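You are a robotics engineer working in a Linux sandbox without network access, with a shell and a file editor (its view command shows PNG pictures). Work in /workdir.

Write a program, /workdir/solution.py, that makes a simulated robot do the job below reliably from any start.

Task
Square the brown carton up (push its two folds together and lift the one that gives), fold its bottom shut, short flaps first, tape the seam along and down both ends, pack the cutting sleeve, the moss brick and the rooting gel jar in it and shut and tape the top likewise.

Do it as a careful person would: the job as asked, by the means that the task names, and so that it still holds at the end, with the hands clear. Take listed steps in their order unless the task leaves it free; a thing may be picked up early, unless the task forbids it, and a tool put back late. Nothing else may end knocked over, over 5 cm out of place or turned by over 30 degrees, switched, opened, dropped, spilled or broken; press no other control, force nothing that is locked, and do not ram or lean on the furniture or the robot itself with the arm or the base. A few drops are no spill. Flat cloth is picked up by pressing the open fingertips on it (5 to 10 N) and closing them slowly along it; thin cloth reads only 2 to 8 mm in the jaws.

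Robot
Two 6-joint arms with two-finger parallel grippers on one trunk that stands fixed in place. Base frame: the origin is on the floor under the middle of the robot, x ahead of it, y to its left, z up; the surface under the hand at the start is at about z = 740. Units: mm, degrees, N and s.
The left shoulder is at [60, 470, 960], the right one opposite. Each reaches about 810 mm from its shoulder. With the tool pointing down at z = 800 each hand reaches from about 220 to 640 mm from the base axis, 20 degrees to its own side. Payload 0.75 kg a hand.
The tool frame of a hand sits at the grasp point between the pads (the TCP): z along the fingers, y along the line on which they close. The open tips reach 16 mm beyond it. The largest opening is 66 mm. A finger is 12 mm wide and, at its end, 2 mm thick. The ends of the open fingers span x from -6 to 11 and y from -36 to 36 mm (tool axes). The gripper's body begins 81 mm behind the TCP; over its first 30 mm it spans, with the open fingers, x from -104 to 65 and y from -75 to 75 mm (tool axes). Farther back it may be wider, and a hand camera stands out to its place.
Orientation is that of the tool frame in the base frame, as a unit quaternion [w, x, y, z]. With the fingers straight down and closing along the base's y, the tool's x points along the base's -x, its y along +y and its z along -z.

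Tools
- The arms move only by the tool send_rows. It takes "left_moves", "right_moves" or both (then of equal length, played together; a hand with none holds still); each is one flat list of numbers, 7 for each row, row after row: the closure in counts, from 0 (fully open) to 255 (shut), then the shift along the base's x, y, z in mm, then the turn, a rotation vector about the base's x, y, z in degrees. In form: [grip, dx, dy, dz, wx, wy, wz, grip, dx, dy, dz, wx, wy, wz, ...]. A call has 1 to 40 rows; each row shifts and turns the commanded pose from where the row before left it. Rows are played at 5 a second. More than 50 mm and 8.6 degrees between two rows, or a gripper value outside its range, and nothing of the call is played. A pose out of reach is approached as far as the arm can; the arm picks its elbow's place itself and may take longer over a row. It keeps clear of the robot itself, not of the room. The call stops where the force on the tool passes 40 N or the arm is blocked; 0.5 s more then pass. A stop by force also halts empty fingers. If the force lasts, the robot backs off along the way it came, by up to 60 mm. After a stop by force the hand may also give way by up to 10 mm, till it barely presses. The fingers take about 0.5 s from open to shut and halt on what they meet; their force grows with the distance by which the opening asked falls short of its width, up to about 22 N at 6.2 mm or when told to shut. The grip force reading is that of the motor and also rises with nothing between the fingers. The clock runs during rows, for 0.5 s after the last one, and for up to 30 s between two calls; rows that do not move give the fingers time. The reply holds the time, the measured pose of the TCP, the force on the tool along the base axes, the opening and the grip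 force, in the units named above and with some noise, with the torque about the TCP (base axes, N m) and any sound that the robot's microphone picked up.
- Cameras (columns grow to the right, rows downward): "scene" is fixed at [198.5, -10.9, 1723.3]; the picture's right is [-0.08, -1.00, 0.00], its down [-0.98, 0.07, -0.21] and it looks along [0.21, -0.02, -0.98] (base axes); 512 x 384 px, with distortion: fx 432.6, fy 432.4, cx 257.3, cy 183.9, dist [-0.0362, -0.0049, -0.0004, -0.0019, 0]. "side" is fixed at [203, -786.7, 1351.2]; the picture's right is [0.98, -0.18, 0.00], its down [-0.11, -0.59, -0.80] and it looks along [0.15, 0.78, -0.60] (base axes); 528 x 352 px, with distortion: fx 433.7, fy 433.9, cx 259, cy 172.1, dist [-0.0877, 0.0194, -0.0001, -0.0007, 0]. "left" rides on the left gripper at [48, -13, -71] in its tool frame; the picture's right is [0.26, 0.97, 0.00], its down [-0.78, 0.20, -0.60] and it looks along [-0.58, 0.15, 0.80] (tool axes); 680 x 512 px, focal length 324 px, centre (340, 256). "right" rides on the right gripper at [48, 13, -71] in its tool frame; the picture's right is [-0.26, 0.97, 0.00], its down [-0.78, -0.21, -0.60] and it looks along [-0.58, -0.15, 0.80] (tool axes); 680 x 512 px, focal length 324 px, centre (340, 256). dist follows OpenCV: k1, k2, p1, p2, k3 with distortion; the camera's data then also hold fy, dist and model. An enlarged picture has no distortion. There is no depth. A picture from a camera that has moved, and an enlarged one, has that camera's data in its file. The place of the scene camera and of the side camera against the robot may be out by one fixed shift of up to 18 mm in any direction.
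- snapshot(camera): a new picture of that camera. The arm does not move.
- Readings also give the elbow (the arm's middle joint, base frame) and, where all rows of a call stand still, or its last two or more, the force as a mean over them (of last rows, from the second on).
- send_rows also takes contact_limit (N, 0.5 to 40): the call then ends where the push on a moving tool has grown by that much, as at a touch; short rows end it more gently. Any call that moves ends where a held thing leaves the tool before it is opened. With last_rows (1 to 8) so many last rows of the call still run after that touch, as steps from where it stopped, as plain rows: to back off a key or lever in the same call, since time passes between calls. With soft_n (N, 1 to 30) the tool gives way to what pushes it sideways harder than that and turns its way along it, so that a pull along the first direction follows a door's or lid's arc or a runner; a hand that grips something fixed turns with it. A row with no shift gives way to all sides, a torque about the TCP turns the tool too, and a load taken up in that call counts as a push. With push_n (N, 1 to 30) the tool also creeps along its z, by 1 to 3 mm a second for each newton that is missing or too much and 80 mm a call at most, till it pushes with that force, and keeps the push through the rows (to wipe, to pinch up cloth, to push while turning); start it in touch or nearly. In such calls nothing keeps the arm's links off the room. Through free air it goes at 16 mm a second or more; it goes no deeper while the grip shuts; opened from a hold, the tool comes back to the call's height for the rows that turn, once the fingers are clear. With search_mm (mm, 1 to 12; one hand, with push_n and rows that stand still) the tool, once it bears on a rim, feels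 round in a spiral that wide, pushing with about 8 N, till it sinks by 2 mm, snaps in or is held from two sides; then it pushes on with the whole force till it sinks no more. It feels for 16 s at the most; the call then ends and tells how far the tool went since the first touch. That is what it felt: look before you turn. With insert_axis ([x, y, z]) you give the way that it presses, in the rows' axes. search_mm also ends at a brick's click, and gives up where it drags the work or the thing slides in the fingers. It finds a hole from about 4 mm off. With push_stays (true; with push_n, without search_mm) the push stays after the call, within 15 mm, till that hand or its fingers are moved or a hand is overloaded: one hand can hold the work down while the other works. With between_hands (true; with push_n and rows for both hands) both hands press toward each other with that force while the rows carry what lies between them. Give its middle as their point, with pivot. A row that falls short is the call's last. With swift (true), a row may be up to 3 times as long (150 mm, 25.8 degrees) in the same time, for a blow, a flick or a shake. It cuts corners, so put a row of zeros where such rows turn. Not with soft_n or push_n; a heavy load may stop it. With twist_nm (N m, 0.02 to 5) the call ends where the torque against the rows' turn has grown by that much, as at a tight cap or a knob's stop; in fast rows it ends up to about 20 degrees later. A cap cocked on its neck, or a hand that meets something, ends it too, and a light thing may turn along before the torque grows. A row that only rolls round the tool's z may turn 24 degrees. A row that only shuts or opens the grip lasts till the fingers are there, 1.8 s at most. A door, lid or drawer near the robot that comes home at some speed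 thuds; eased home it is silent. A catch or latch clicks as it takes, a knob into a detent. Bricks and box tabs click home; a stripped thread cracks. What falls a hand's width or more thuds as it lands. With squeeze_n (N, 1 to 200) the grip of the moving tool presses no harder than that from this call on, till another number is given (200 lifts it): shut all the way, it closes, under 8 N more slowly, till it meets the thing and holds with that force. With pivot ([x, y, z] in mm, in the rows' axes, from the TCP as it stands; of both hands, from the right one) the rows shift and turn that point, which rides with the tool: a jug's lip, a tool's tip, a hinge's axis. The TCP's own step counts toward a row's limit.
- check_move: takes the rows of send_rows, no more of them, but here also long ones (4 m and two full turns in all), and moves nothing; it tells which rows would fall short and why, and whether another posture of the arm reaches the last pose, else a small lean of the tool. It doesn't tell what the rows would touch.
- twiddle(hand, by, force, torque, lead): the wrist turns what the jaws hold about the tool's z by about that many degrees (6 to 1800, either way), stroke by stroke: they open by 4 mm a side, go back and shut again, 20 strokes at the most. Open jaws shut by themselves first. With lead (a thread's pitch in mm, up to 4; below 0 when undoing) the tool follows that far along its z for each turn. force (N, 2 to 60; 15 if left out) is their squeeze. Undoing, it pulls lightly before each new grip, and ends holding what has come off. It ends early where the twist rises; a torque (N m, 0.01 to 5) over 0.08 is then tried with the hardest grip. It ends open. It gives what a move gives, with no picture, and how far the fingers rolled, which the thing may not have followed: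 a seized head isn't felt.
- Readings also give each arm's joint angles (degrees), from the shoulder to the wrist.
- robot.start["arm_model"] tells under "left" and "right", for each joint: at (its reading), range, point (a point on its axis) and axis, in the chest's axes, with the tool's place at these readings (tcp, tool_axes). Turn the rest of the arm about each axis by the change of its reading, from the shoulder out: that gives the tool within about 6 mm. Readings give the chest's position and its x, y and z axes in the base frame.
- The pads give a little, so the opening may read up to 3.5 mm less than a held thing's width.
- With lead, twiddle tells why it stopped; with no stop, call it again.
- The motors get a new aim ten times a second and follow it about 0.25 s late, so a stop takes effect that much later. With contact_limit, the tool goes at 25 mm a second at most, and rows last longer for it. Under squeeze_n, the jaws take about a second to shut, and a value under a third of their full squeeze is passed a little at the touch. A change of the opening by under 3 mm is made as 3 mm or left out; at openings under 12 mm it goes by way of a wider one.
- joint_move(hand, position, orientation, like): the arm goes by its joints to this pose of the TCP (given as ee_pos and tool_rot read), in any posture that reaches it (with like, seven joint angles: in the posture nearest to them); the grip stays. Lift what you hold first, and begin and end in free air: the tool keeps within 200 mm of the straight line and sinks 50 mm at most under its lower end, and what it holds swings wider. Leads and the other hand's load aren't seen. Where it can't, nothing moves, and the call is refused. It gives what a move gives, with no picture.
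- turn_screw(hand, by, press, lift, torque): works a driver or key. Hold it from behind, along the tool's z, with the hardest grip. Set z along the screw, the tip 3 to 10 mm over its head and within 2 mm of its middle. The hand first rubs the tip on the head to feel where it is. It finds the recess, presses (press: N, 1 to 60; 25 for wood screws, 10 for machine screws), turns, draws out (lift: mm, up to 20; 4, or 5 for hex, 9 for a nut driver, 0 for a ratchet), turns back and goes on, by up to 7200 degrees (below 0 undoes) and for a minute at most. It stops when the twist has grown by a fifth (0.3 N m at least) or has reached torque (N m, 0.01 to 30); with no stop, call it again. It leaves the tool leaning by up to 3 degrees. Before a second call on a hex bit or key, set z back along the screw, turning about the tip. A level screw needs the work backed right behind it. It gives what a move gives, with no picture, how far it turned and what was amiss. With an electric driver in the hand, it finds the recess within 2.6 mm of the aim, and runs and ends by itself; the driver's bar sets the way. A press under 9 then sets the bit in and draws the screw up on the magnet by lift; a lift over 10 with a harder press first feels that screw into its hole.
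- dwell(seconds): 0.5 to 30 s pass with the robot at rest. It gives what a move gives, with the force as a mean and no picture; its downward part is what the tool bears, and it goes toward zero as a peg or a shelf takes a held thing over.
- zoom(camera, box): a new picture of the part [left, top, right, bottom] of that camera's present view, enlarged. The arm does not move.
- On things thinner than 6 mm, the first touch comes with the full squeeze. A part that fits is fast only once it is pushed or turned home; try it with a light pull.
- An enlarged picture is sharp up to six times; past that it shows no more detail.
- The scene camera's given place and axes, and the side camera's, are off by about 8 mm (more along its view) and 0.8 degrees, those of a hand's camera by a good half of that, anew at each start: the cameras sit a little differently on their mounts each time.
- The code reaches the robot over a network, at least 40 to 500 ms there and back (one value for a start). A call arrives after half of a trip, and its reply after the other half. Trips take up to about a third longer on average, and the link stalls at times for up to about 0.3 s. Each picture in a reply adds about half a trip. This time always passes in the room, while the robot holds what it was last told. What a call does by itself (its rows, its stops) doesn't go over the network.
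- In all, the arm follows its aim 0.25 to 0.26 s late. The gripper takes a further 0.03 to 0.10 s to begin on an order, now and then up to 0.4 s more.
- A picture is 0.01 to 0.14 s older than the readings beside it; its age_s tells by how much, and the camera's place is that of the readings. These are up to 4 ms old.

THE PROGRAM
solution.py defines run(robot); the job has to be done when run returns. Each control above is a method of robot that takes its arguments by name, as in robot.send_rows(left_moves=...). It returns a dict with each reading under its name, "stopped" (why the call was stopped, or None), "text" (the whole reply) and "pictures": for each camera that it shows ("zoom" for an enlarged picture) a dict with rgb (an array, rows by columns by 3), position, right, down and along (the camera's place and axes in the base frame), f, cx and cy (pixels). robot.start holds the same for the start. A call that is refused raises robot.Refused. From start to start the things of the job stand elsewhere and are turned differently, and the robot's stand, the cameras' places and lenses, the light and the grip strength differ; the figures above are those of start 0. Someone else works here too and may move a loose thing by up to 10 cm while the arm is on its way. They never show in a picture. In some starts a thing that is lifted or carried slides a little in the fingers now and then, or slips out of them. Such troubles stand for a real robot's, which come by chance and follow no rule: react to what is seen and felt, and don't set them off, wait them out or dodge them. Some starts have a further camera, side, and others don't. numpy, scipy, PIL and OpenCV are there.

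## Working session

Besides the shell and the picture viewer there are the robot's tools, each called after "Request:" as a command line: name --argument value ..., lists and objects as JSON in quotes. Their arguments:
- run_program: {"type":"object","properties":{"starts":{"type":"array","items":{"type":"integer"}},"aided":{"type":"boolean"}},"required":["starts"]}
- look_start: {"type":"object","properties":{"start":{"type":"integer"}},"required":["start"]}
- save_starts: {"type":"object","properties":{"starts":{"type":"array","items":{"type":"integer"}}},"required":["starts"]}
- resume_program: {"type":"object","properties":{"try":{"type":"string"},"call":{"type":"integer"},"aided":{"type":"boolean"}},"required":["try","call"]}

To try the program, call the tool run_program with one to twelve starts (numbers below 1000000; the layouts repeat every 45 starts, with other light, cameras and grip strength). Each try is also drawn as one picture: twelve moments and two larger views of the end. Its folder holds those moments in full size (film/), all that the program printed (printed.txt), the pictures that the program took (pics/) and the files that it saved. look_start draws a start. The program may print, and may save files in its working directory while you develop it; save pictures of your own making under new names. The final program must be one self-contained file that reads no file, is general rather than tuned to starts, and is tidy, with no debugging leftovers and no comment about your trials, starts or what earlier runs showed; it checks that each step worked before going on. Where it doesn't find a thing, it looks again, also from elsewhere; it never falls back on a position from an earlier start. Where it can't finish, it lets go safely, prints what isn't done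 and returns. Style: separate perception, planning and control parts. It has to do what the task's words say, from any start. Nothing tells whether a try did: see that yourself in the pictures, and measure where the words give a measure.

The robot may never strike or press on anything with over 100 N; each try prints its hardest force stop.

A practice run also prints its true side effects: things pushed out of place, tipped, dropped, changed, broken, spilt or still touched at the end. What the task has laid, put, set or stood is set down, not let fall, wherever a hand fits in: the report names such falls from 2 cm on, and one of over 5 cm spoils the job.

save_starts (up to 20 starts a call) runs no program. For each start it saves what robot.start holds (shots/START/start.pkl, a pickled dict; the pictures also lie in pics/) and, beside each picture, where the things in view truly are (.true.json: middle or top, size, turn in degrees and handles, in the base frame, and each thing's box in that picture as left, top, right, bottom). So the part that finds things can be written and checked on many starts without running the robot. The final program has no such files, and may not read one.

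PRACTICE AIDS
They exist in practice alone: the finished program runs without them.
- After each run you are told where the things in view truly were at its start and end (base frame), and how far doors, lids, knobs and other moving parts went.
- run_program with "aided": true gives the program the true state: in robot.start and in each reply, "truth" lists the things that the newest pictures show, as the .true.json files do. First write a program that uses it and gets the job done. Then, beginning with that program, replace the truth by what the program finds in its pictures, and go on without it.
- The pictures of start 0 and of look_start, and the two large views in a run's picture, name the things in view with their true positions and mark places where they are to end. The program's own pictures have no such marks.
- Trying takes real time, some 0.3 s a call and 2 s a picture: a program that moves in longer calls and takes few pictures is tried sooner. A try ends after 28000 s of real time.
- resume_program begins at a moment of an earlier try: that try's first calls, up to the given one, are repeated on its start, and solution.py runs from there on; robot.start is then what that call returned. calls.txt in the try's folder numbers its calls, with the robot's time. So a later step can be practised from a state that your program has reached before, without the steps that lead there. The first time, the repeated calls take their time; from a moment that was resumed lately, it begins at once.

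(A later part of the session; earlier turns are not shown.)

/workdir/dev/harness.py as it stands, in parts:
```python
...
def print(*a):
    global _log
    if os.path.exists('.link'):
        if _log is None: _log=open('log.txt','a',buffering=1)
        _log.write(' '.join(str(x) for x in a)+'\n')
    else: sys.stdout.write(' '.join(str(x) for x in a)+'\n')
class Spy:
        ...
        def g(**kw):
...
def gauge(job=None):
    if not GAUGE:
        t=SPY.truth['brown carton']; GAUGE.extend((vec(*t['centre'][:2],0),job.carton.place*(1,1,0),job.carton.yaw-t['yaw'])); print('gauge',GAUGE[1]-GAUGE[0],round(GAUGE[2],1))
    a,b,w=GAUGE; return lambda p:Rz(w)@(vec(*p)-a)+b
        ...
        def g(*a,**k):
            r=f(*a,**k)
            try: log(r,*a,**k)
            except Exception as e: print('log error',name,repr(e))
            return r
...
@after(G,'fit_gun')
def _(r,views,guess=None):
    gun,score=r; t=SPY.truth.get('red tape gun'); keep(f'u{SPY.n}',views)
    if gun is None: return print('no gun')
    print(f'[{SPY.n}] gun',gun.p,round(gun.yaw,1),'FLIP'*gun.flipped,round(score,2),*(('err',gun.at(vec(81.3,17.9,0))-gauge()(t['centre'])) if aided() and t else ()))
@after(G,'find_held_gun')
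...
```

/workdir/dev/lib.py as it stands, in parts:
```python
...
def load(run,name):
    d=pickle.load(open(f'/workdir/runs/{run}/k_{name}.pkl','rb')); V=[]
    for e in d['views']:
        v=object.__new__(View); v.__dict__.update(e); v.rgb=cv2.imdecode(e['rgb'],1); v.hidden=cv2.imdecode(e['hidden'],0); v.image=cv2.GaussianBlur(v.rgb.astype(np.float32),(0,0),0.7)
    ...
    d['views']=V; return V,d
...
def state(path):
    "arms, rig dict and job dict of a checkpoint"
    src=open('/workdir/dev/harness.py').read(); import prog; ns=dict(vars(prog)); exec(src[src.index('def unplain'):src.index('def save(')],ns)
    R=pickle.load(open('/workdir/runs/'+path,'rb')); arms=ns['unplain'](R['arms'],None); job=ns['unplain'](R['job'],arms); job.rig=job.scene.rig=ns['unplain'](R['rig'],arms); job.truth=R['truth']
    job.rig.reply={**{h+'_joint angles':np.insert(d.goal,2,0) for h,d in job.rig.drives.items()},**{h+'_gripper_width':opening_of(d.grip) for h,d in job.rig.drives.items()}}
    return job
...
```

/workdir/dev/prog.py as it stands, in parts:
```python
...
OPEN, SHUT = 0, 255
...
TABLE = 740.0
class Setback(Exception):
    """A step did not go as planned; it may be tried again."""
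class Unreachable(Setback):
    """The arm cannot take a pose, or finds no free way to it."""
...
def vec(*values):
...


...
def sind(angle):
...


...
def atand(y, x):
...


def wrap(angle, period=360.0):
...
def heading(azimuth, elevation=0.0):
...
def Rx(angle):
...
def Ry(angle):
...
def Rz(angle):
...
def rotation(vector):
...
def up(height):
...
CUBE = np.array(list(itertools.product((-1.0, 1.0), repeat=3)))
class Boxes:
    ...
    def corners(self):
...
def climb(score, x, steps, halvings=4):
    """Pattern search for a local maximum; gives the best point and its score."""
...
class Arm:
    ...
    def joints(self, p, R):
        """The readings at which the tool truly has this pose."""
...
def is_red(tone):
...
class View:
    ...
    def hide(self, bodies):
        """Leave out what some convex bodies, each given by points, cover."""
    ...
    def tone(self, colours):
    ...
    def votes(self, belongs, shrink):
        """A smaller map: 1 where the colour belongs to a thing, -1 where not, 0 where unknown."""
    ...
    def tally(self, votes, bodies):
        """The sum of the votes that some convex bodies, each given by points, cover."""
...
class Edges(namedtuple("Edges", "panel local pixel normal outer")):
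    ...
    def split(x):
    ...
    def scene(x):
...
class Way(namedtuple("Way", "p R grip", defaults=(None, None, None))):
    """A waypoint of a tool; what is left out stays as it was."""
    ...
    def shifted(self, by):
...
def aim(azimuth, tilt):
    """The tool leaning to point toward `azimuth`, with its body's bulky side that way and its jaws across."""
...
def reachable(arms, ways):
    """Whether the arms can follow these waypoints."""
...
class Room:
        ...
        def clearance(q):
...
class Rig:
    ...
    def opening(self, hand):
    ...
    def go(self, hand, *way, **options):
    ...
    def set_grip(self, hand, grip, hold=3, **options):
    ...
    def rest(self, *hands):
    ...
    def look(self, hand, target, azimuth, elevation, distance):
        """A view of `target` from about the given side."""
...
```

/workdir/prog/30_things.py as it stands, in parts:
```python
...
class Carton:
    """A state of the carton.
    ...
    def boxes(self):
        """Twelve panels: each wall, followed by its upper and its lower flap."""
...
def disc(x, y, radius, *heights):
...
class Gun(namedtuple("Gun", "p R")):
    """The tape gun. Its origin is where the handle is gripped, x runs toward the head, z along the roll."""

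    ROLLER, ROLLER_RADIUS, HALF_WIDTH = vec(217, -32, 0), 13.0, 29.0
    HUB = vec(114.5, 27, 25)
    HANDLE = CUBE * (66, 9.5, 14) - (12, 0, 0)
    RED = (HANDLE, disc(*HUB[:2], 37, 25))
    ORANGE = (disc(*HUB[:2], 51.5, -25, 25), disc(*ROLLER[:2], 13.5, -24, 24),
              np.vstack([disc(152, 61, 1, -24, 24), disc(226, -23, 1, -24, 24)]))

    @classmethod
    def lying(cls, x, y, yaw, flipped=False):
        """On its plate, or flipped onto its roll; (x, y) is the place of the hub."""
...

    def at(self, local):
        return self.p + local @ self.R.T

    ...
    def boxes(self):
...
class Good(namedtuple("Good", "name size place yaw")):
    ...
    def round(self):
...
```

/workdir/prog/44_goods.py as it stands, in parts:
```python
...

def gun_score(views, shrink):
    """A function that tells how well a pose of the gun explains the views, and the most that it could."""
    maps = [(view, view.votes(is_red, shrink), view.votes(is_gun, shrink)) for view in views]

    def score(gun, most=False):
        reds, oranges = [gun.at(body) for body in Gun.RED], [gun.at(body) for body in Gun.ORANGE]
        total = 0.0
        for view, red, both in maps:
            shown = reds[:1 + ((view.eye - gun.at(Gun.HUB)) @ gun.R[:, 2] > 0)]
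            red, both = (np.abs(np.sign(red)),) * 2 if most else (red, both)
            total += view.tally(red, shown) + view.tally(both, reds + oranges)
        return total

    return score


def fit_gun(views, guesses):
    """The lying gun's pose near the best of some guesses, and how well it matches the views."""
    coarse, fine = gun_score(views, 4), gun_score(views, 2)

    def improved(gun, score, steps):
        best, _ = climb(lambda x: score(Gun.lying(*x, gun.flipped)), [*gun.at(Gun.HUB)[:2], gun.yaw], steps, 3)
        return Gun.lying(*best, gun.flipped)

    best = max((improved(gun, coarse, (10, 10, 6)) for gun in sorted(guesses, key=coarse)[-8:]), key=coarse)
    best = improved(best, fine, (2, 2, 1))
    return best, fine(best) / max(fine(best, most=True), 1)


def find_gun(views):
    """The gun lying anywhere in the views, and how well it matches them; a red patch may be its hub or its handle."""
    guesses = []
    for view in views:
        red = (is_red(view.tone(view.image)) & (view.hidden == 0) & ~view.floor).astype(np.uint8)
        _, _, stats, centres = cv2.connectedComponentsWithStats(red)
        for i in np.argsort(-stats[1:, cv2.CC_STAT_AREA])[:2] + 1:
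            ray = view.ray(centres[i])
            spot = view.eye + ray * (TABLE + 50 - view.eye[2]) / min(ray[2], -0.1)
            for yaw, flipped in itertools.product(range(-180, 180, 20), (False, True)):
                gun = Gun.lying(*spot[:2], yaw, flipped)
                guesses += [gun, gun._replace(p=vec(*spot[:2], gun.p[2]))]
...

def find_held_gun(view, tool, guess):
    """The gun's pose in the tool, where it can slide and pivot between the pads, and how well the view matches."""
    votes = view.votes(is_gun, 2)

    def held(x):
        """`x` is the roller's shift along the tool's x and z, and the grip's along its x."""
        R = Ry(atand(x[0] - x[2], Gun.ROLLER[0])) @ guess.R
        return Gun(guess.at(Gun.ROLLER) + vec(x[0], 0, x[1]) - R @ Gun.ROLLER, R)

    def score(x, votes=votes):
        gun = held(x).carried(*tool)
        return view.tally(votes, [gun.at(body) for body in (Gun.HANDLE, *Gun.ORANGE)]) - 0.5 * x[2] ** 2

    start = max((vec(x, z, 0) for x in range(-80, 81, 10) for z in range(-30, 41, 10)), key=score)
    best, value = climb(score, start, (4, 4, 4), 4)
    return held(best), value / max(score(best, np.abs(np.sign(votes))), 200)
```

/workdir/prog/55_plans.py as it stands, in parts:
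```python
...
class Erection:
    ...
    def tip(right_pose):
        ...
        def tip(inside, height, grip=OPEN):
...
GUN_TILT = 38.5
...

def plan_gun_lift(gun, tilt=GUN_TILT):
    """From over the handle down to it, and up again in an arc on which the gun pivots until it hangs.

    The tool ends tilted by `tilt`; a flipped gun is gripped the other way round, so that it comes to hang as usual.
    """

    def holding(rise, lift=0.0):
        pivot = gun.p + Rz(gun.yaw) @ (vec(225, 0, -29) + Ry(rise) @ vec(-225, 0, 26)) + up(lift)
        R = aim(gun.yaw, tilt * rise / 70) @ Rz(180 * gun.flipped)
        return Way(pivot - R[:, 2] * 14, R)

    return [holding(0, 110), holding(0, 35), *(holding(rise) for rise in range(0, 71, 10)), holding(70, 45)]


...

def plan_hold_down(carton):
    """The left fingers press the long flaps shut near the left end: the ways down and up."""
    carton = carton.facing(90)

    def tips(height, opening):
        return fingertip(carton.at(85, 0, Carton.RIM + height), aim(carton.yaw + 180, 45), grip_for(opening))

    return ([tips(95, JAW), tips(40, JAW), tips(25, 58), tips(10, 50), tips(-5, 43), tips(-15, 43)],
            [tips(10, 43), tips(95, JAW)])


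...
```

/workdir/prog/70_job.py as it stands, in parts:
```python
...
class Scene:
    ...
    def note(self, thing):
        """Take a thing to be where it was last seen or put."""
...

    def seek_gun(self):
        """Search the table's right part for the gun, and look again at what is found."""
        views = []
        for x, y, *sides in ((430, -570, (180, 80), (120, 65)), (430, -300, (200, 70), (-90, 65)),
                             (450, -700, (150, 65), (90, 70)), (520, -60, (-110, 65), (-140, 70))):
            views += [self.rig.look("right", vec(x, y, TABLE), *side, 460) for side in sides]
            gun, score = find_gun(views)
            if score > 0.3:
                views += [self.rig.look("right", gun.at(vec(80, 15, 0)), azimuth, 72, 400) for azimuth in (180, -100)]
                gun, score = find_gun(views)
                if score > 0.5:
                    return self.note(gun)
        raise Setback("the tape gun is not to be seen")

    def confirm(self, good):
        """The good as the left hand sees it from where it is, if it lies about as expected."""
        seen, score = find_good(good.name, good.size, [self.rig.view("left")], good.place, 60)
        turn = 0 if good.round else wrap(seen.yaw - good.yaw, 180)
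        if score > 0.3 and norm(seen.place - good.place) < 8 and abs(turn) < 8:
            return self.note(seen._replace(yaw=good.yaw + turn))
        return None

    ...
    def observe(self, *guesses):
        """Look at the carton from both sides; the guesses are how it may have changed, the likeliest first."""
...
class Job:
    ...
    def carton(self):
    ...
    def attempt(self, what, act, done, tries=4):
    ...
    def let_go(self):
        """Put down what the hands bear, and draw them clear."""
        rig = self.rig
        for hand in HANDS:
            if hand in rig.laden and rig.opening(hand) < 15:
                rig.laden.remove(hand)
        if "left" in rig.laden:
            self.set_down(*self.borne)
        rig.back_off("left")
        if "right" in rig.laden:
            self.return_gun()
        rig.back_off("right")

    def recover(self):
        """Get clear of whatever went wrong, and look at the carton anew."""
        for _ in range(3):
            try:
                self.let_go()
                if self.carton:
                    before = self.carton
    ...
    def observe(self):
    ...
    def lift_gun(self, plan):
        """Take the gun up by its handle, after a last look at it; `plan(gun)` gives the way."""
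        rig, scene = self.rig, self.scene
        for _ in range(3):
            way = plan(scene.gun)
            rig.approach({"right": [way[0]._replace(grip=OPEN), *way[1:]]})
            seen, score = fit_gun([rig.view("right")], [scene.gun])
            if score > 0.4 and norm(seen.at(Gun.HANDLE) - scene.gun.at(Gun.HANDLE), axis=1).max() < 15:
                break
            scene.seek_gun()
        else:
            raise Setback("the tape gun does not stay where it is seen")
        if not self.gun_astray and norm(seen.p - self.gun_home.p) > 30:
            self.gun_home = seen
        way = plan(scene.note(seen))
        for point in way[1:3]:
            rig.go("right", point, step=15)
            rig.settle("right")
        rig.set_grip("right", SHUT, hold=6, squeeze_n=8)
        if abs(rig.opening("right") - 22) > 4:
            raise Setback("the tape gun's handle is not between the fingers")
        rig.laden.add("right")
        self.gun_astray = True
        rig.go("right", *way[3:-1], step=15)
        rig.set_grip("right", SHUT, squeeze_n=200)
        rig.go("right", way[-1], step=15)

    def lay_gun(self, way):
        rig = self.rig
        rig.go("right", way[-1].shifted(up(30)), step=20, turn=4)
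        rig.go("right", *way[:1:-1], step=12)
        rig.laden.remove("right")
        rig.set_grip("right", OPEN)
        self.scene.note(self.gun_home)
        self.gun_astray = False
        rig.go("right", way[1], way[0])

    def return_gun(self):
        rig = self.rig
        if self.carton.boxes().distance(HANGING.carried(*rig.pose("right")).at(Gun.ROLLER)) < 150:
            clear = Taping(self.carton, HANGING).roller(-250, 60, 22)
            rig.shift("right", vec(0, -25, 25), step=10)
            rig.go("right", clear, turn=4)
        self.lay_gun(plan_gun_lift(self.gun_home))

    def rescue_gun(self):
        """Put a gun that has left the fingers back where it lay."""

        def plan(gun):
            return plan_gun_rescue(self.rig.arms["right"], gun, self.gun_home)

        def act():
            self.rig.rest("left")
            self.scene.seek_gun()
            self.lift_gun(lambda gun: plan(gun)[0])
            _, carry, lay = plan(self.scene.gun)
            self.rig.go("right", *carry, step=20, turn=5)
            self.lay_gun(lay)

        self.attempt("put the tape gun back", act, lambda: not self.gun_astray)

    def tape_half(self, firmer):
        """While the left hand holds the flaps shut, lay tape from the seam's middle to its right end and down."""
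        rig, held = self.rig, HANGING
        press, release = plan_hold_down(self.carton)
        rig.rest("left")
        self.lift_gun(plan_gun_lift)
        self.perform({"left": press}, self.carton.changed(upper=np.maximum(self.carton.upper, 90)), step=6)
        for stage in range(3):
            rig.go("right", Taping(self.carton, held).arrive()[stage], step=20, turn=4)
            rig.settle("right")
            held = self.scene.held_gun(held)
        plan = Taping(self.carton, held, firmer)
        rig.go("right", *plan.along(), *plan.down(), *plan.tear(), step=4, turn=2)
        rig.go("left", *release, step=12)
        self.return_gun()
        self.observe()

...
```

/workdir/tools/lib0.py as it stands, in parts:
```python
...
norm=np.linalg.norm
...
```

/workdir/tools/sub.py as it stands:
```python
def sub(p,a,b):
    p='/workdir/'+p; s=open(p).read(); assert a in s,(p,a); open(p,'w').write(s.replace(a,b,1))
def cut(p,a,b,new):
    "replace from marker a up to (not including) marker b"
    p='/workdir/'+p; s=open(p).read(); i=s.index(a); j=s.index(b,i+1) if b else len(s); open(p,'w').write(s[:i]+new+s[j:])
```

View /workdir/view/a.png

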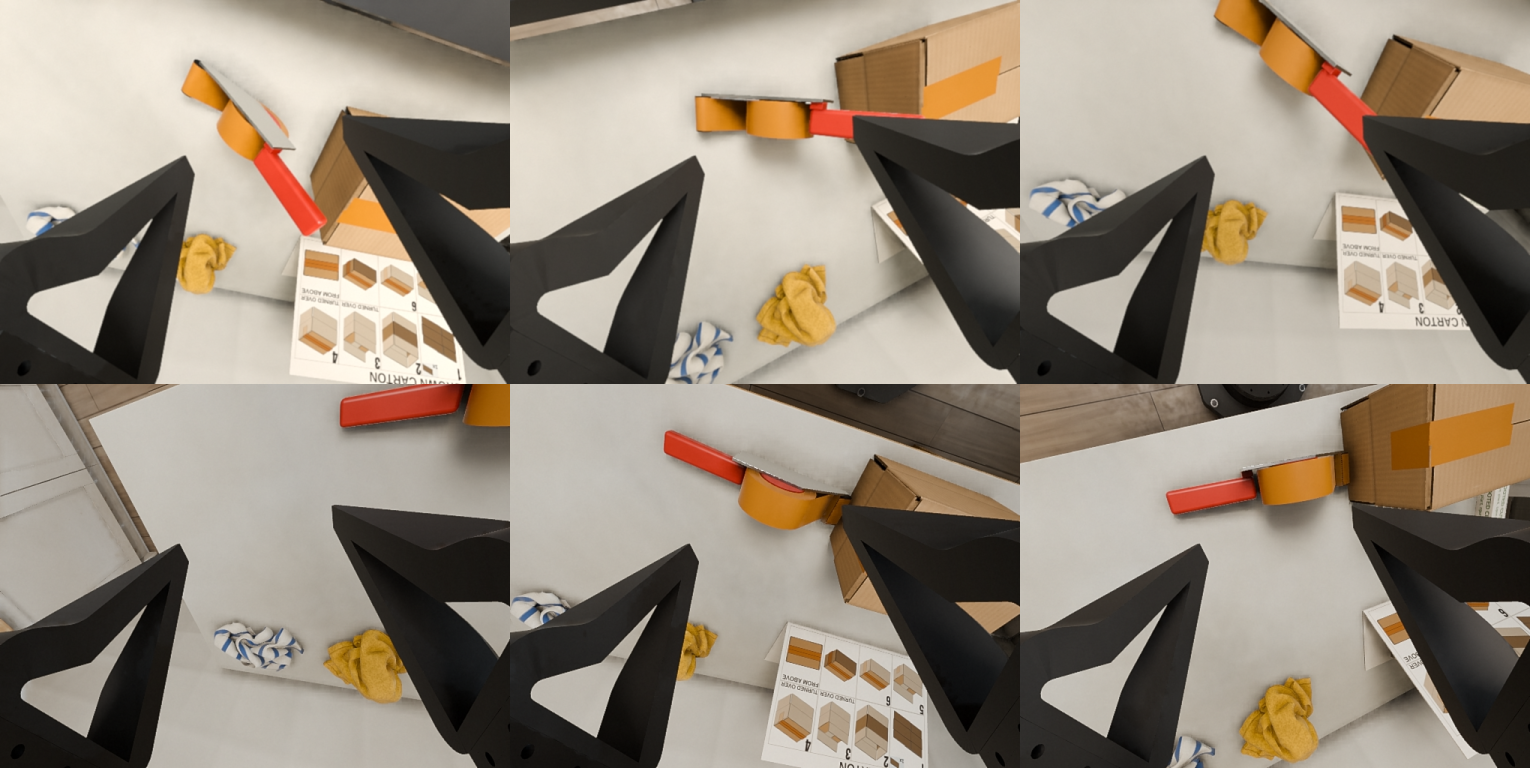

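```bash
cd /workdir && PYTHONPATH=tools python - <<'E'
from sub import *
cut('prog/30_things.py','''    HUB = vec(114.5, 27, 25)''','''    def at(self, local):
        return self.p + local @ self.R.T''','''    HUB, MIDDLE = vec(114.5, 27, 0), vec(80, 15, 0)
    HANDLE = CUBE * (66, 9.5, 14) - (12, 0, 0)
    CORES = {side: disc(*HUB[:2], 37, 25 * side) for side in (-1, 1)}
    ORANGE = (disc(*HUB[:2], 51.5, -25, 25), disc(*ROLLER[:2], 13.5, -24, 24),
              np.vstack([disc(152, 61, 1, -24, 24), disc(226, -23, 1, -24, 24)]))

    @classmethod
    def posed(cls, point, local, yaw, pitch=0.0, roll=0.0):
        """With its own point `local` at `point`; it lies on its plate where pitch and roll are 0."""
        R = Rz(yaw) @ Ry(pitch) @ Rx(roll)
        return cls(point - R @ local, R)

    @property
    def angles(self):
        """Yaw, pitch and roll."""
        return vec(atand(self.R[1, 0], self.R[0, 0]), atand(-self.R[2, 0], norm(self.R[:2, 0])), atand(self.R[2, 1], self.R[2, 2]))

''')
cut('prog/44_goods.py','def gun_score(','def find_held_gun','''def gun_score(views, shrink):
    """A function that tells how well a pose of the gun explains the views, or the most that it could."""
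    maps = [(view, view.votes(is_red, shrink), view.votes(is_gun, shrink)) for view in views]

    def score(gun, most=False):
        handle, oranges, total = gun.at(Gun.HANDLE), [gun.at(body) for body in Gun.ORANGE], 0.0
        for view, red, both in maps:
            reds = [handle, gun.at(Gun.CORES[1 if (view.eye - gun.p) @ gun.R[:, 2] > 0 else -1])]
            red, both = (np.abs(np.sign(red)),) * 2 if most else (red, both)
            total += view.tally(red, reds) + view.tally(both, reds + oranges)
        return total

    return score


def fit_gun(views, guesses, free=False):
    """The gun's pose near the best of some guesses, and how well it matches; only if `free` may it rise and tip."""
    coarse, fine = gun_score(views, 4), gun_score(views, 2)

    def posed(x):
        return Gun.posed(x[:3], Gun.MIDDLE, *x[3:])

    def improved(gun, score, step):
        steps = step * vec(1, 1, free, 0.6, 0.6 * free, 1.5 * free)
        return posed(climb(lambda x: score(posed(x)), np.r_[gun.at(Gun.MIDDLE), gun.angles], steps, 3)[0])

    best = improved(max((improved(gun, coarse, 10) for gun in sorted(guesses, key=coarse)[-10:]), key=coarse), fine, 2)
    return best, fine(best) / max(fine(best, most=True), 1)


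def find_gun(views):
    """The gun anywhere in the views, and how well it matches them. It may lie flat, stand on its edge or lean."""
    flat, tipped = [], []
    for view in views:
        red = (is_red(view.tone(view.image)) & (view.hidden == 0) & ~view.floor).astype(np.uint8)
        _, _, stats, centres = cv2.connectedComponentsWithStats(red)
        for i in np.argsort(-stats[1:, cv2.CC_STAT_AREA])[:1] + 1:
            ray = view.ray(centres[i])

            def at(height):
                return view.eye + ray * (TABLE + height - view.eye[2]) / min(ray[2], -0.1)

            for yaw, local in itertools.product(range(-180, 180, 20), (vec(0, 0, 0), Gun.HUB)):
                flat += [Gun.posed(at(50) - up(50 - Gun.HALF_WIDTH), local, yaw, 0, roll) for roll in (0, 180)]
                tipped += [Gun.posed(at(max(30, 30 + (217 - local[0]) * sind(pitch))), local, yaw, pitch, roll)
                           for pitch in (-12, 25, 45, 70) for roll in range(0, 360, 90)]
    if not flat:
        return None, 0.0
    lying, score = fit_gun(views, flat), gun_score(views, 2)
    if lying[1] > 0.85:
        return lying
    other = fit_gun(views, tipped, free=True)
    return other if score(other[0]) > 1.15 * score(lying[0]) else lying


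''')
cut('prog/55_plans.py','def plan_gun_lift(','def plan_hold_down','''def plan_gun_lift(gun, tilt=GUN_TILT, spin=0):
    """From over the handle down to it, and up again in an arc on which the gun pivots until it hangs.

    The tool, rolled by `spin`, ends tilted by `tilt`.
    """
    yaw, pitch, _ = gun.angles
    foot = gun.at(vec(225, 0, 0)) - up(Gun.HALF_WIDTH)

    def holding(share, lift=0.0):
        grip = foot + rotation(heading(yaw + 90) * share * max(0, 70 - pitch)) @ (gun.p - up(3) - foot)
        R = aim(yaw, share * tilt) @ Rz(spin)
        return Way(grip + up(lift) - R[:, 2] * 14, R)

    return [holding(0, 110), holding(0, 35), *map(holding, np.linspace(0, 1, 8)), holding(1, 45)]


def plan_gun_tipping(place, roll):
    """Like a lift, for a gun that is gripped by its broad sides and so cannot pivot: the tool leans over with it."""

    def holding(lean, lift=4.0, back=0.0):
        R = aim(90, lean) @ Rz(-roll)
        return Way(place + up(lift + Gun.HALF_WIDTH * sind(lean)) - R[:, 2] * (246 + back), R)

    return [holding(70, 70, 110), holding(75, 4, 110), *map(holding, (75, 60, 45, 30, 15, 0)), holding(0, 30)]


def plan_gun_rescue(arm, clearance, gun, home):
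    """The ways to lift a dropped gun, to carry it clear and to lay it on its plate, and whether that is at home."""
    yaw, _, roll = gun.angles
    roll = 90 * (round(roll / 90) % 4)
    grips = {0: [(0, GUN_TILT), (0, 18), (0, 0)], 180: [(180, 18), (180, 0)]}.get(roll, [(0, 0), (180, 0)])
    options = []
    for (spin, tilt), turn in itertools.product(grips, (0, 360, -360)):
        lift = plan_gun_lift(gun, tilt, spin)
        if roll % 180:
            lay, end = plan_gun_tipping(vec(410, -300, TABLE), roll + spin), (90 + roll + spin, 0)
        else:
            end = home.angles[0], 56 - tilt if roll else tilt
            lay = plan_gun_lift(home, end[1])
        first = np.r_[lift[-1].p + up(25), end[0] + wrap(yaw + spin - end[0]) + turn, -tilt if spin else tilt]
        first[1] = min(first[1], -350)
        carry = [Way(stage[:3], aim(*stage[3:])) for stage in np.linspace(first, np.r_[lay[-1].p + up(25), end], 9)]
        if reachable({arm.hand: arm}, {arm.hand: lift + carry + lay[::-1]}):
            room = clearance(np.array([arm.joints(way.p, way.R) for way in lift])).min()
            options.append((min(room, 10), (lift, carry, lay, not roll % 180)))
    if not options:
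        raise Unreachable("the tape gun lies out of reach")
    return max(options, key=lambda option: option[0])[1]


''')
cut('prog/70_job.py','    def seek_gun(self):','    def confirm(','''    def gun_view(self, *viewpoint):
        view = self.rig.look("right", *viewpoint) if viewpoint else self.rig.view("right")
        view.hide(self.carton.boxes().corners())
        return view

    def seek_gun(self):
        """Search the table's right part for the gun, and look again at what is found."""
        views = []
        for x, y, *sides in ((430, -570, (180, 80), (120, 65)), (430, -300, (200, 70), (-90, 65)),
                             (450, -700, (150, 65), (90, 70)), (520, -60, (-110, 65), (-140, 70))):
            views += [self.gun_view(vec(x, y, TABLE), *side, 460) for side in sides]
            gun, score = find_gun(views)
            if score > 0.3:
                views += [self.gun_view(gun.at(Gun.MIDDLE), *side, 400) for side in ((180, 60), (-100, 55), (-30, 85))]
                gun, score = find_gun(views)
                if score > 0.55:
                    return self.note(gun)
        raise Setback("the tape gun is not to be seen")

''')
sub('prog/70_job.py','fit_gun([rig.view("right")], [scene.gun])','fit_gun([scene.gun_view()], [scene.gun])')
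sub('prog/70_job.py','if abs(rig.opening("right") - 22) > 4:','if not 18 < rig.opening("right") < (34 if self.gun_astray else 26):')
cut('prog/70_job.py','    def lay_gun(self, way):','    def return_gun','''    def lay_gun(self, way, at_home=True):
        """Undo a lift."""
        rig = self.rig
        rig.go("right", way[-1].shifted(up(30)), step=20, turn=4)
        rig.go("right", *way[:1:-1], step=12)
        rig.laden.remove("right")
        rig.set_grip("right", OPEN)
        if at_home:
            self.scene.note(self.gun_home)
            self.gun_astray = False
        rig.go("right", way[1], way[0])

''')
cut('prog/70_job.py','''        def plan(gun):
            return plan_gun_rescue''','    def tape_half(','''        rig = self.rig

        def plan(gun):
            return plan_gun_rescue(rig.arms["right"], rig.gauge("right", OPEN, ["gun", "table"], alone=True), gun, self.gun_home)

        def act():
            rig.rest("left")
            self.scene.seek_gun()
            self.lift_gun(lambda gun: plan(gun)[0])
            _, carry, lay, at_home = plan(self.scene.gun)
            rig.go("right", *carry, step=20, turn=5)
            self.lay_gun(lay, at_home)
            self.observe()

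        self.attempt("put the tape gun back", act, lambda: not self.gun_astray, 5)

''')
sub('prog/70_job.py','''back where it lay."""

        rig''','''back where it lay."""
        rig''')
sub('dev/harness.py','''def _(r,views,guess=None):''','''def _(r,views,guess=None,free=False):''')
sub('dev/harness.py','''round(gun.yaw,1),'FLIP'*gun.flipped,round(score,2)''','''gun.angles,round(score,2)''')
E
dev/build.sh; cd dev; cat > t_x.py <<'E'
from lib import *
for run,names in (('099_start8',['u357','u365','u451']),('099_start13',['u483']),('099_start39',['u774']),('100_start21',['u350','u354','u362','u387','u399']),('101_start41',['u422','u426','u454','u482'])):
    for n in names:
        V,d=load(run,n); t=d['truth']['red tape gun']
        k=max(int(x.split('k_o')[-1][:-4]) for x in glob.glob(f'/workdir/runs/{run}/k_o*.pkl') if int(x.split('k_o')[-1][:-4])<int(n[1:]))
        c=Carton(*pickle.load(open(f'/workdir/runs/{run}/k_o{k}.pkl','rb'))['est'])
        for v in V: v.hide(c.boxes().corners())
        t0=time.time(); g,s=find_gun(V); print(run,n,len(V),g.p,g.angles,round(s,2),round(time.time()-t0,1),'handle',t['handles'][0],g.at(vec(81.3,17.9,0))-t['centre'])
E
python t_x.py
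```

```text
Traceback (most recent call last):
  File "/workdir/dev/t_x.py", line 1, in <module>
    from lib import *
  File "/workdir/dev/lib.py", line 2, in <module>
    from prog import *
  File "/workdir/dev/prog.py", line 403, in <module>
    class Gun(namedtuple("Gun", "p R")):
  File "/workdir/dev/prog.py", line 409, in Gun
    CORES = {side: disc(*HUB[:2], 37, 25 * side) for side in (-1, 1)}
                         ^^^
NameError: name 'HUB' is not defined
```

```bash
cd /workdir && wc -l prog/* && cat prog/30_things.py
```

```text
    40 prog/00_head.py
   159 prog/10_geometry.py
   119 prog/20_arm.py
   142 prog/30_things.py
   264 prog/40_view.py
   137 prog/42_carton.py
   184 prog/44_goods.py
   227 prog/50_motion.py
   409 prog/55_plans.py
   206 prog/60_rig.py
   544 prog/70_job.py
  2431 total
# ======================================================================================
# Models: the things
# ======================================================================================

class Carton:
    """A state of the carton.

    Its own x runs along the long walls, y across them and z to the end called upper. Walls and
    flaps are numbered round the tube from the long wall at -y. `shear` is the angle between
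    two walls, and a flap's angle is 0 in line with its wall and 90 when shut.
    """

    LONG, SHORT, FLAP, CARD, RIM, LOW_RIM = 220.0, 150.0, 76.0, 3.5, 50.5, 47.0
    DOWN, CREASED = 87.0, 38.0
    X, Y, Z, YAW, LEAN, SHEAR, UPPER, LOWER = 0, 1, 2, 3, slice(4, 6), 6, slice(7, 11), slice(11, 15)

    def __init__(self, lying, state):
        self.lying, self.state = lying, np.array(state, float)
        self.place, self.yaw, self.shear = self.state[:3], self.state[self.YAW], self.state[self.SHEAR]
        self.upper, self.lower = self.state[self.UPPER], self.state[self.LOWER]
        self.slant = self.SHORT * heading(self.shear)
        self.R = rotation([*self.state[self.LEAN], 0]) @ Rz(self.yaw) @ Rx(90 * lying)
        self.centre = self.place + self.R @ self.slant / 2 * lying

    @classmethod
    def flat(cls, x, y, yaw):
        """Flat on the table; (x, y) is the middle of the wall that lies lowest."""
        return cls(True, [x, y, TABLE + cls.CARD, yaw, 0, 0, 2] + [0] * 8)

    @classmethod
    def standing(cls, x, y, yaw):
        """Squared, and standing on its open flaps."""
        return cls(False, [x, y, TABLE + cls.RIM + cls.FLAP, yaw, 0, 0, 84] + [0] * 8)

    @classmethod
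    def on_its_side(cls, x, y, yaw):
        """Shut at its upper end, and lying on a long wall."""
        return cls(True, [x, y, TABLE + cls.CARD, yaw, 0, 0, 90] + [90] * 4 + [0] * 4)

    @classmethod
    def upright(cls, x, y, yaw):
        """Standing on its shut bottom."""
        return cls(False, [x, y, TABLE + cls.RIM + cls.CARD / 2, yaw, 0, 0, 90] + [0] * 4 + [90] * 4)

    def at(self, x, y, z):
        return self.centre + self.R @ vec(x, y, z)

    def facing(self, yaw):
        """The same standing carton, numbered from whichever long wall brings its yaw nearest to `yaw`."""
        turns = round((yaw - self.yaw) / 180)
        return self.changed(yaw=self.yaw + 180 * turns, upper=np.roll(self.upper, 2 * turns), lower=np.roll(self.lower, 2 * turns))

    def changed(self, **values):
        state = self.state.copy()
        for name, value in values.items():
            state[getattr(self, name.upper())] = value
        return Carton(self.lying, state)

    def folds(self):
        """The four creases between the walls, at half height."""
        first = -vec(self.LONG, 0, 0) / 2 - self.slant / 2
        steps = [vec(0, 0, 0), vec(self.LONG, 0, 0), vec(self.LONG, 0, 0) + self.slant, self.slant]
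        return self.centre + (first + steps) @ self.R.T

    def boxes(self):
        """Twelve panels: each wall, followed by its upper and its lower flap."""
        folds, axis, parts = self.folds(), self.R[:, 2], []
        for i in range(4):
            a, b = folds[i], folds[(i + 1) % 4]
            along, middle, half = unit(b - a), (a + b) / 2, norm(b - a) / 2
            inward, rim = np.cross(axis, along), (self.RIM, self.LOW_RIM)[i % 2]
            middle = middle - inward * self.CARD / 2
            parts.append((middle, np.c_[along, axis, inward], (half, rim, self.CARD / 2)))
            for end, angle in ((axis, self.upper[i]), (-axis, self.lower[i])):
                out = end * cosd(angle) + inward * sind(angle)
                parts.append((middle + end * rim + out * self.FLAP / 2, np.c_[along, out, np.cross(along, out)],
                              (half - 3, self.FLAP / 2, self.CARD / 2)))
        return Boxes(parts)


def disc(x, y, radius, *heights):
    return np.vstack([RING * radius + (x, y, z) for z in heights])


class Gun(namedtuple("Gun", "p R")):
    """The tape gun. Its origin is where the handle is gripped, x runs toward the head, z along the roll."""

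    ROLLER, ROLLER_RADIUS, HALF_WIDTH = vec(217, -32, 0), 13.0, 29.0
    HUB, MIDDLE = vec(114.5, 27, 0), vec(80, 15, 0)
    HANDLE = CUBE * (66, 9.5, 14) - (12, 0, 0)
    CORES = {side: disc(*HUB[:2], 37, 25 * side) for side in (-1, 1)}
    ORANGE = (disc(*HUB[:2], 51.5, -25, 25), disc(*ROLLER[:2], 13.5, -24, 24),
              np.vstack([disc(152, 61, 1, -24, 24), disc(226, -23, 1, -24, 24)]))

    @classmethod
    def posed(cls, point, local, yaw, pitch=0.0, roll=0.0):
        """With its own point `local` at `point`; it lies on its plate where pitch and roll are 0."""
        R = Rz(yaw) @ Ry(pitch) @ Rx(roll)
        return cls(point - R @ local, R)

    @property
    def angles(self):
        """Yaw, pitch and roll."""
        return vec(atand(self.R[1, 0], self.R[0, 0]), atand(-self.R[2, 0], norm(self.R[:2, 0])), atand(self.R[2, 1], self.R[2, 2]))

    def at(self, local):
        return self.p + local @ self.R.T

    def carried(self, p, R):
        """In the base frame, if this is the gun's pose in a tool at `p` and `R`."""
        return Gun(p + R @ self.p, R @ self.R)

    def boxes(self):
        parts = block((-79, -11, -15), (56, 11, 15)) + block((56, -26, -29), (167, 80, 29))
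        return (parts + block((167, -47, -29), (232, 45, 29))).placed(self.p, self.R)


class Good(namedtuple("Good", "name size place yaw")):
    """One of the things to pack, lying with `size` along its x, y and z; `place` is under its middle."""

    SIZES = {"cutting sleeve": (140, 42, 38), "moss brick": (85, 52, 32), "rooting gel jar": (48, 48, 40)}

    @property
    def round(self):
        return self.name.endswith("jar")

    @property
    def top(self):
        return self.place + up(self.size[2])

    def boxes(self):
        return Boxes([(self.place + up(self.size[2] / 2), Rz(self.yaw), vec(*self.size) / 2)])


class Bound(namedtuple("Bound", "middle facing")):
    """A straight border of the free table top."""

    def room(self, points):
        """How far these points lie inside it."""
        return (self.middle - points) @ heading(self.facing)
```

```bash
cd /workdir && cat prog/00_head.py prog/10_geometry.py prog/20_arm.py
```

```text
"""Square a flat carton up, shut and tape its bottom, pack three goods in it, shut and tape its top.

Parts: geometry, models (arms and things), perception, planning, control, and the job itself.
Units are mm, degrees and N, in the robot's base frame unless a name says otherwise.
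"""
import contextlib
import itertools
import re
from collections import namedtuple

import cv2
import numpy as np
from numpy.linalg import norm
from scipy.spatial.transform import Rotation

HANDS = ("left", "right")
SIDE = {"left": 1, "right": -1}
OTHER = {"left": "right", "right": "left"}
OPEN, SHUT = 0, 255
JAW = 66.0
TIP = 16.0
TABLE = 740.0


class Setback(Exception):
    """A step did not go as planned; it may be tried again."""


class Unreachable(Setback):
    """The arm cannot take a pose, or finds no free way to it."""


class Stopped(Setback):
    """The robot ended a move early."""


class GiveUp(Exception):
    """The job cannot be finished."""


# ======================================================================================
# Geometry
# ======================================================================================

def vec(*values):
    return np.array(values, float)


def unit(v):
    v = np.asarray(v, float)
    return v / (norm(v, axis=-1, keepdims=True) + 1e-12)


def sind(angle):
    return np.sin(np.radians(angle))


def cosd(angle):
    return np.cos(np.radians(angle))


def atand(y, x):
    return np.degrees(np.arctan2(y, x))


def wrap(angle, period=360.0):
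    return (angle + period / 2) % period - period / 2


def heading(azimuth, elevation=0.0):
    return vec(cosd(azimuth) * cosd(elevation), sind(azimuth) * cosd(elevation), sind(elevation))


def about_axis(axis, angle):
    i, j = (axis + 1) % 3, (axis + 2) % 3
    R = np.zeros(np.shape(angle) + (3, 3))
    R[..., axis, axis] = 1
    R[..., i, i] = R[..., j, j] = cosd(angle)
    R[..., j, i] = sind(angle)
    R[..., i, j] = -R[..., j, i]
    return R


def Rx(angle):
    return about_axis(0, angle)


def Ry(angle):
    return about_axis(1, angle)


def Rz(angle):
    return about_axis(2, angle)


def rotation(vector):
    return cv2.Rodrigues(np.radians(np.asarray(vector, float)))[0]


def rotation_vector(R):
    return Rotation.from_matrix(R).as_rotvec(degrees=True)


def frame(z, x):
    """The axes whose z is `z` and whose x is nearest to `x`."""
    z = unit(z)
    x = unit(np.asarray(x, float) - z * np.dot(x, z))
    return np.c_[x, np.cross(z, x), z]


def up(height):
    return vec(0, 0, height)


DOWN = frame([0, 0, -1], [-1, 0, 0])
RING = np.array([heading(angle) for angle in range(0, 360, 15)])
CUBE = np.array(list(itertools.product((-1.0, 1.0), repeat=3)))


class Boxes:
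    """A set of oriented boxes, each given by its centre, axes and half sizes."""

    def __init__(self, parts=()):
        parts = list(parts)
        self.centre = np.array([p[0] for p in parts], float).reshape(-1, 3)
        self.axes = np.array([p[1] for p in parts], float).reshape(-1, 3, 3)
        self.half = np.array([p[2] for p in parts], float).reshape(-1, 3)

    def __iter__(self):
        return zip(self.centre, self.axes, self.half)

    def __add__(self, other):
        return Boxes([*self, *other])

    def placed(self, position, R):
        return Boxes(zip(self.centre @ R.T + position, R @ self.axes, self.half))

    def points(self, index, local):
        """Points given by box number and coordinates that run from -1 to 1."""
        return self.centre[index] + np.einsum("nij,nj->ni", self.axes[index], local * self.half[index])

    def corners(self):
        return self.centre[:, None] + (CUBE * self.half[:, None]) @ self.axes.transpose(0, 2, 1)

    def distance(self, points):
        """Signed distance of each point from the nearest box."""
        flat = points.reshape(-1, 3)
        excess = np.abs((flat - self.centre[:, None]) @ self.axes) - self.half[:, None]
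        each = norm(np.maximum(excess, 0), axis=2) + np.minimum(excess.max(2), 0)
        return each.min(0, initial=np.inf).reshape(points.shape[:-1])

    def hits(self, eye, points):
        """Where the ray from `eye` through each point first meets a box; 1 is at the point."""
        origin = (eye - self.centre)[:, None] @ self.axes
        way = (points - eye) @ self.axes
        way[np.abs(way) < 1e-9] = 1e-9
        a, b = (-self.half[:, None] - origin) / way, (self.half[:, None] - origin) / way
        near, far = np.minimum(a, b).max(2), np.maximum(a, b).min(2)
        return np.where((near < far) & (far > 0), near, np.inf).min(0, initial=np.inf)


def block(low, high):
    """One box between two corners, square to the axes."""
    low, high = vec(*low), vec(*high)
    return Boxes([((low + high) / 2, np.eye(3), (high - low) / 2)])


def robust_fit(residuals, x, prior, spread, rounds=3):
    """Gauss-Newton with Cauchy weights; `residuals` are in units of their own noise."""
    x = x.copy()
    for _ in range(rounds):
        r = residuals(x)
        J = np.array([(residuals(x + 0.01 * step) - r) * 100 for step in np.diag(spread)]).T
        shift = np.zeros(len(x))
        for _ in range(4):
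            weighted = J.T / (1 + (r + J @ shift) ** 2)
            shift = np.linalg.solve(weighted @ J + np.eye(len(x)), -weighted @ r - (x - prior) / spread)
        x += shift * spread
    return x


def climb(score, x, steps, halvings=4):
    """Pattern search for a local maximum; gives the best point and its score."""
    x, steps, best = np.array(x, float), np.array(steps, float), score(x)
    for _ in range(halvings):
        for _ in range(25):
            before = best
            for step in np.diag(steps)[steps > 0]:
                for trial in (x + step, x - step):
                    value = score(trial)
                    if value > best:
                        x, best = trial, value
                        break
            if best == before:
                break
        steps /= 2
    return x, best


# ======================================================================================
# Models: the arms
# ======================================================================================

class Arm:
    """Kinematics of one arm. Joint angles are always those that the motors read.

    `errors` holds what lies between the readings and the truth: joint offsets, the camera's
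    mount, the arm's base, and each joint's give under the arm's weight.
    """

    UPPER, CRANK, FORE, HAND = np.hypot(300, 60), atand(60, 300), 300.0, 199.8
    LOW = vec(-170, -100, 32, -172, 20, -172)
    HIGH = vec(170, 66, 172, 172, 123, 172)
    EASY_LOW, EASY_HIGH = vec(-100, -85, 45, -135, 32, -160), vec(100, 54, 142, 135, 112, 160)
    ERROR_SPREAD = np.r_[0.7, 0.7, 1.0, 2.5, 2.5, 2.5, 4, 4, 4, 0.5, 0.5, 0.5,
                         4, 4, 8, 0.4, 0.4, 0.4, 0.01, 0.6, 0.6, 1.0, 1.0, 0.01]

    def __init__(self, hand, start):
        self.hand, self.mirror = hand, -SIDE[hand]
        self.shoulder = vec(*start["chest position"]) + start["arm_model"][hand]["point"][1]
        self.errors = np.zeros(24)
        picture = start["pictures"][hand]
        p, R = self.nominal(self.reading(start))
        self.eye = (picture["position"] - p) @ R
        self.eye_axes = R.T @ frame(picture["along"], picture["right"])

    def reading(self, reply):
        return np.delete(vec(*reply[self.hand + "_joint angles"]), 2)

    def links(self, q):
        """Elbow, wrist, and the axes of base, forearm and tool of the ideal arm."""
        base = Rz(self.mirror * q[..., 0])
        elbow = self.shoulder + (base @ Ry(q[..., 1] + self.CRANK))[..., 2] * self.UPPER
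        fore = base @ Ry(q[..., 1] + q[..., 2]) @ Rz(self.mirror * q[..., 3])
        tool = fore @ Ry(q[..., 4]) @ Rz(self.mirror * q[..., 5])
        return elbow, elbow + fore[..., 2] * self.FORE, base, fore, tool

    def nominal(self, q):
        _, wrist, _, _, tool = self.links(q)
        return wrist + tool[..., 2] * self.HAND, tool

    def solve(self, p, R):
        """Joint angles of the ideal arm for a tool pose, elbow up and wrist bent forward."""
        w = p - R[:, 2] * self.HAND - self.shoulder
        cosine = (w @ w - self.UPPER ** 2 - self.FORE ** 2) / (2 * self.UPPER * self.FORE)
        if abs(cosine) > 1:
            raise Unreachable(f"the {self.hand} arm does not reach {p.round()}")
        bend = np.degrees(np.arccos(cosine))
        rise = atand(norm(w[:2]), w[2]) - atand(self.FORE * sind(bend), self.UPPER + self.FORE * cosine)
        swing = atand(w[1], w[0])
        M = (Rz(swing) @ Ry(rise + bend)).T @ R
        return vec(self.mirror * swing, rise - self.CRANK, bend + self.CRANK,
                   self.mirror * atand(M[1, 2], M[0, 2]), atand(norm(M[:2, 2]), M[2, 2]),
                   self.mirror * atand(M[2, 1], -M[2, 0]))

    def levers(self, q):
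        """The share of the arm's weight that each joint bears."""
        elbow, wrist, base, fore, tool = self.links(q)
        hand = wrist + tool[..., 2] * 100

        def lever(axis, reach):
            return (axis[..., 1] * reach[..., 0] - axis[..., 0] * reach[..., 1]) / 400

        none = np.zeros(q.shape[:-1])
        return np.stack([none, lever(base[..., 1], 0.4 * elbow + 0.6 * hand - self.shoulder),
                         lever(base[..., 1], 0.7 * (hand - elbow)),
                         lever(fore[..., 2] * self.mirror, hand - wrist),
                         lever(fore[..., 1], hand - wrist), none], axis=-1)

    def give(self, point):
        """By how many mm the tool at `point` gives to each newton of an upright push."""
        return norm((point - self.shoulder)[:2]) ** 2 / 4e5

    def pose(self, q, errors=None):
        """Where the tool truly is at these readings."""
        e = self.errors if errors is None else errors
        p, R = self.nominal(q + e[:6] + e[18:] * self.levers(q))
        tilt = rotation(e[15:18])
        return (p - self.shoulder) @ tilt.T + self.shoulder + e[12:15], tilt @ R

    def mount(self, errors=None):
        e = self.errors if errors is None else errors
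        return self.eye + e[6:9], rotation(e[9:12]) @ self.eye_axes

    def camera(self, q, errors=None):
        (p, R), (eye, axes) = self.pose(q, errors), self.mount(errors)
        return p + R @ eye, R @ axes

    def joints(self, p, R):
        """The readings at which the tool truly has this pose."""
        e = self.errors
        tilt = rotation(e[15:18])
        q = self.solve((p - self.shoulder - e[12:15]) @ tilt + self.shoulder, tilt.T @ R)
        q = q - e[:6] - e[18:] * self.levers(q - e[:6])
        if (q < self.LOW).any() or (q > self.HIGH).any():
            raise Unreachable(f"the {self.hand} arm's joints do not allow {p.round()}")
        return q

    def balls(self, q, opening):
        """Spheres that cover the arm in each posture of `q`: their centres and radii."""
        jaw = opening / 2
        finger = [(2, 1, 10, 6), (2, 4, -3, 9)]
        finger += [(s * x, *rest) for s in (-1, 1) for x, *rest in ((8, 8, -20, 10), (15, 12, -40, 11), (19, 14, -62, 13))]
        hand = [(x, s * (jaw + out), z, r) for s in (-1, 1) for x, out, z, r in finger]
        hand += [(8, y, -96, 23) for y in (-56, -28, 0, 28, 56)]
        hand += [(0, 0, -130, 32), (0, 0, -165, 32), (0, 0, -200, 38), (-40, 0, -128, 20),
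                 (-66, 0, -116, 26), (-86, 0, -128, 27), (*self.eye[:2] + [4, 0], -86, 18), (35, 0, -110, 18)]
        hand = np.array(hand)
        p, R = self.pose(q)
        elbow = self.links(q + self.errors[:6])[0]
        wrist = p - R[:, :, 2] * self.HAND
        share = np.linspace(0, 0.86, 7)[:, None]
        centres = [p[:, None] + hand[:, :3] @ R.transpose(0, 2, 1),
                   elbow[:, None] + share * (wrist - elbow)[:, None],
                   elbow[:, None] + share[1:5] * (self.shoulder - elbow)[:, None]]
        return np.concatenate(centres, axis=1), np.r_[hand[:, 3], 50, [38] * 6, [45] * 4]
```

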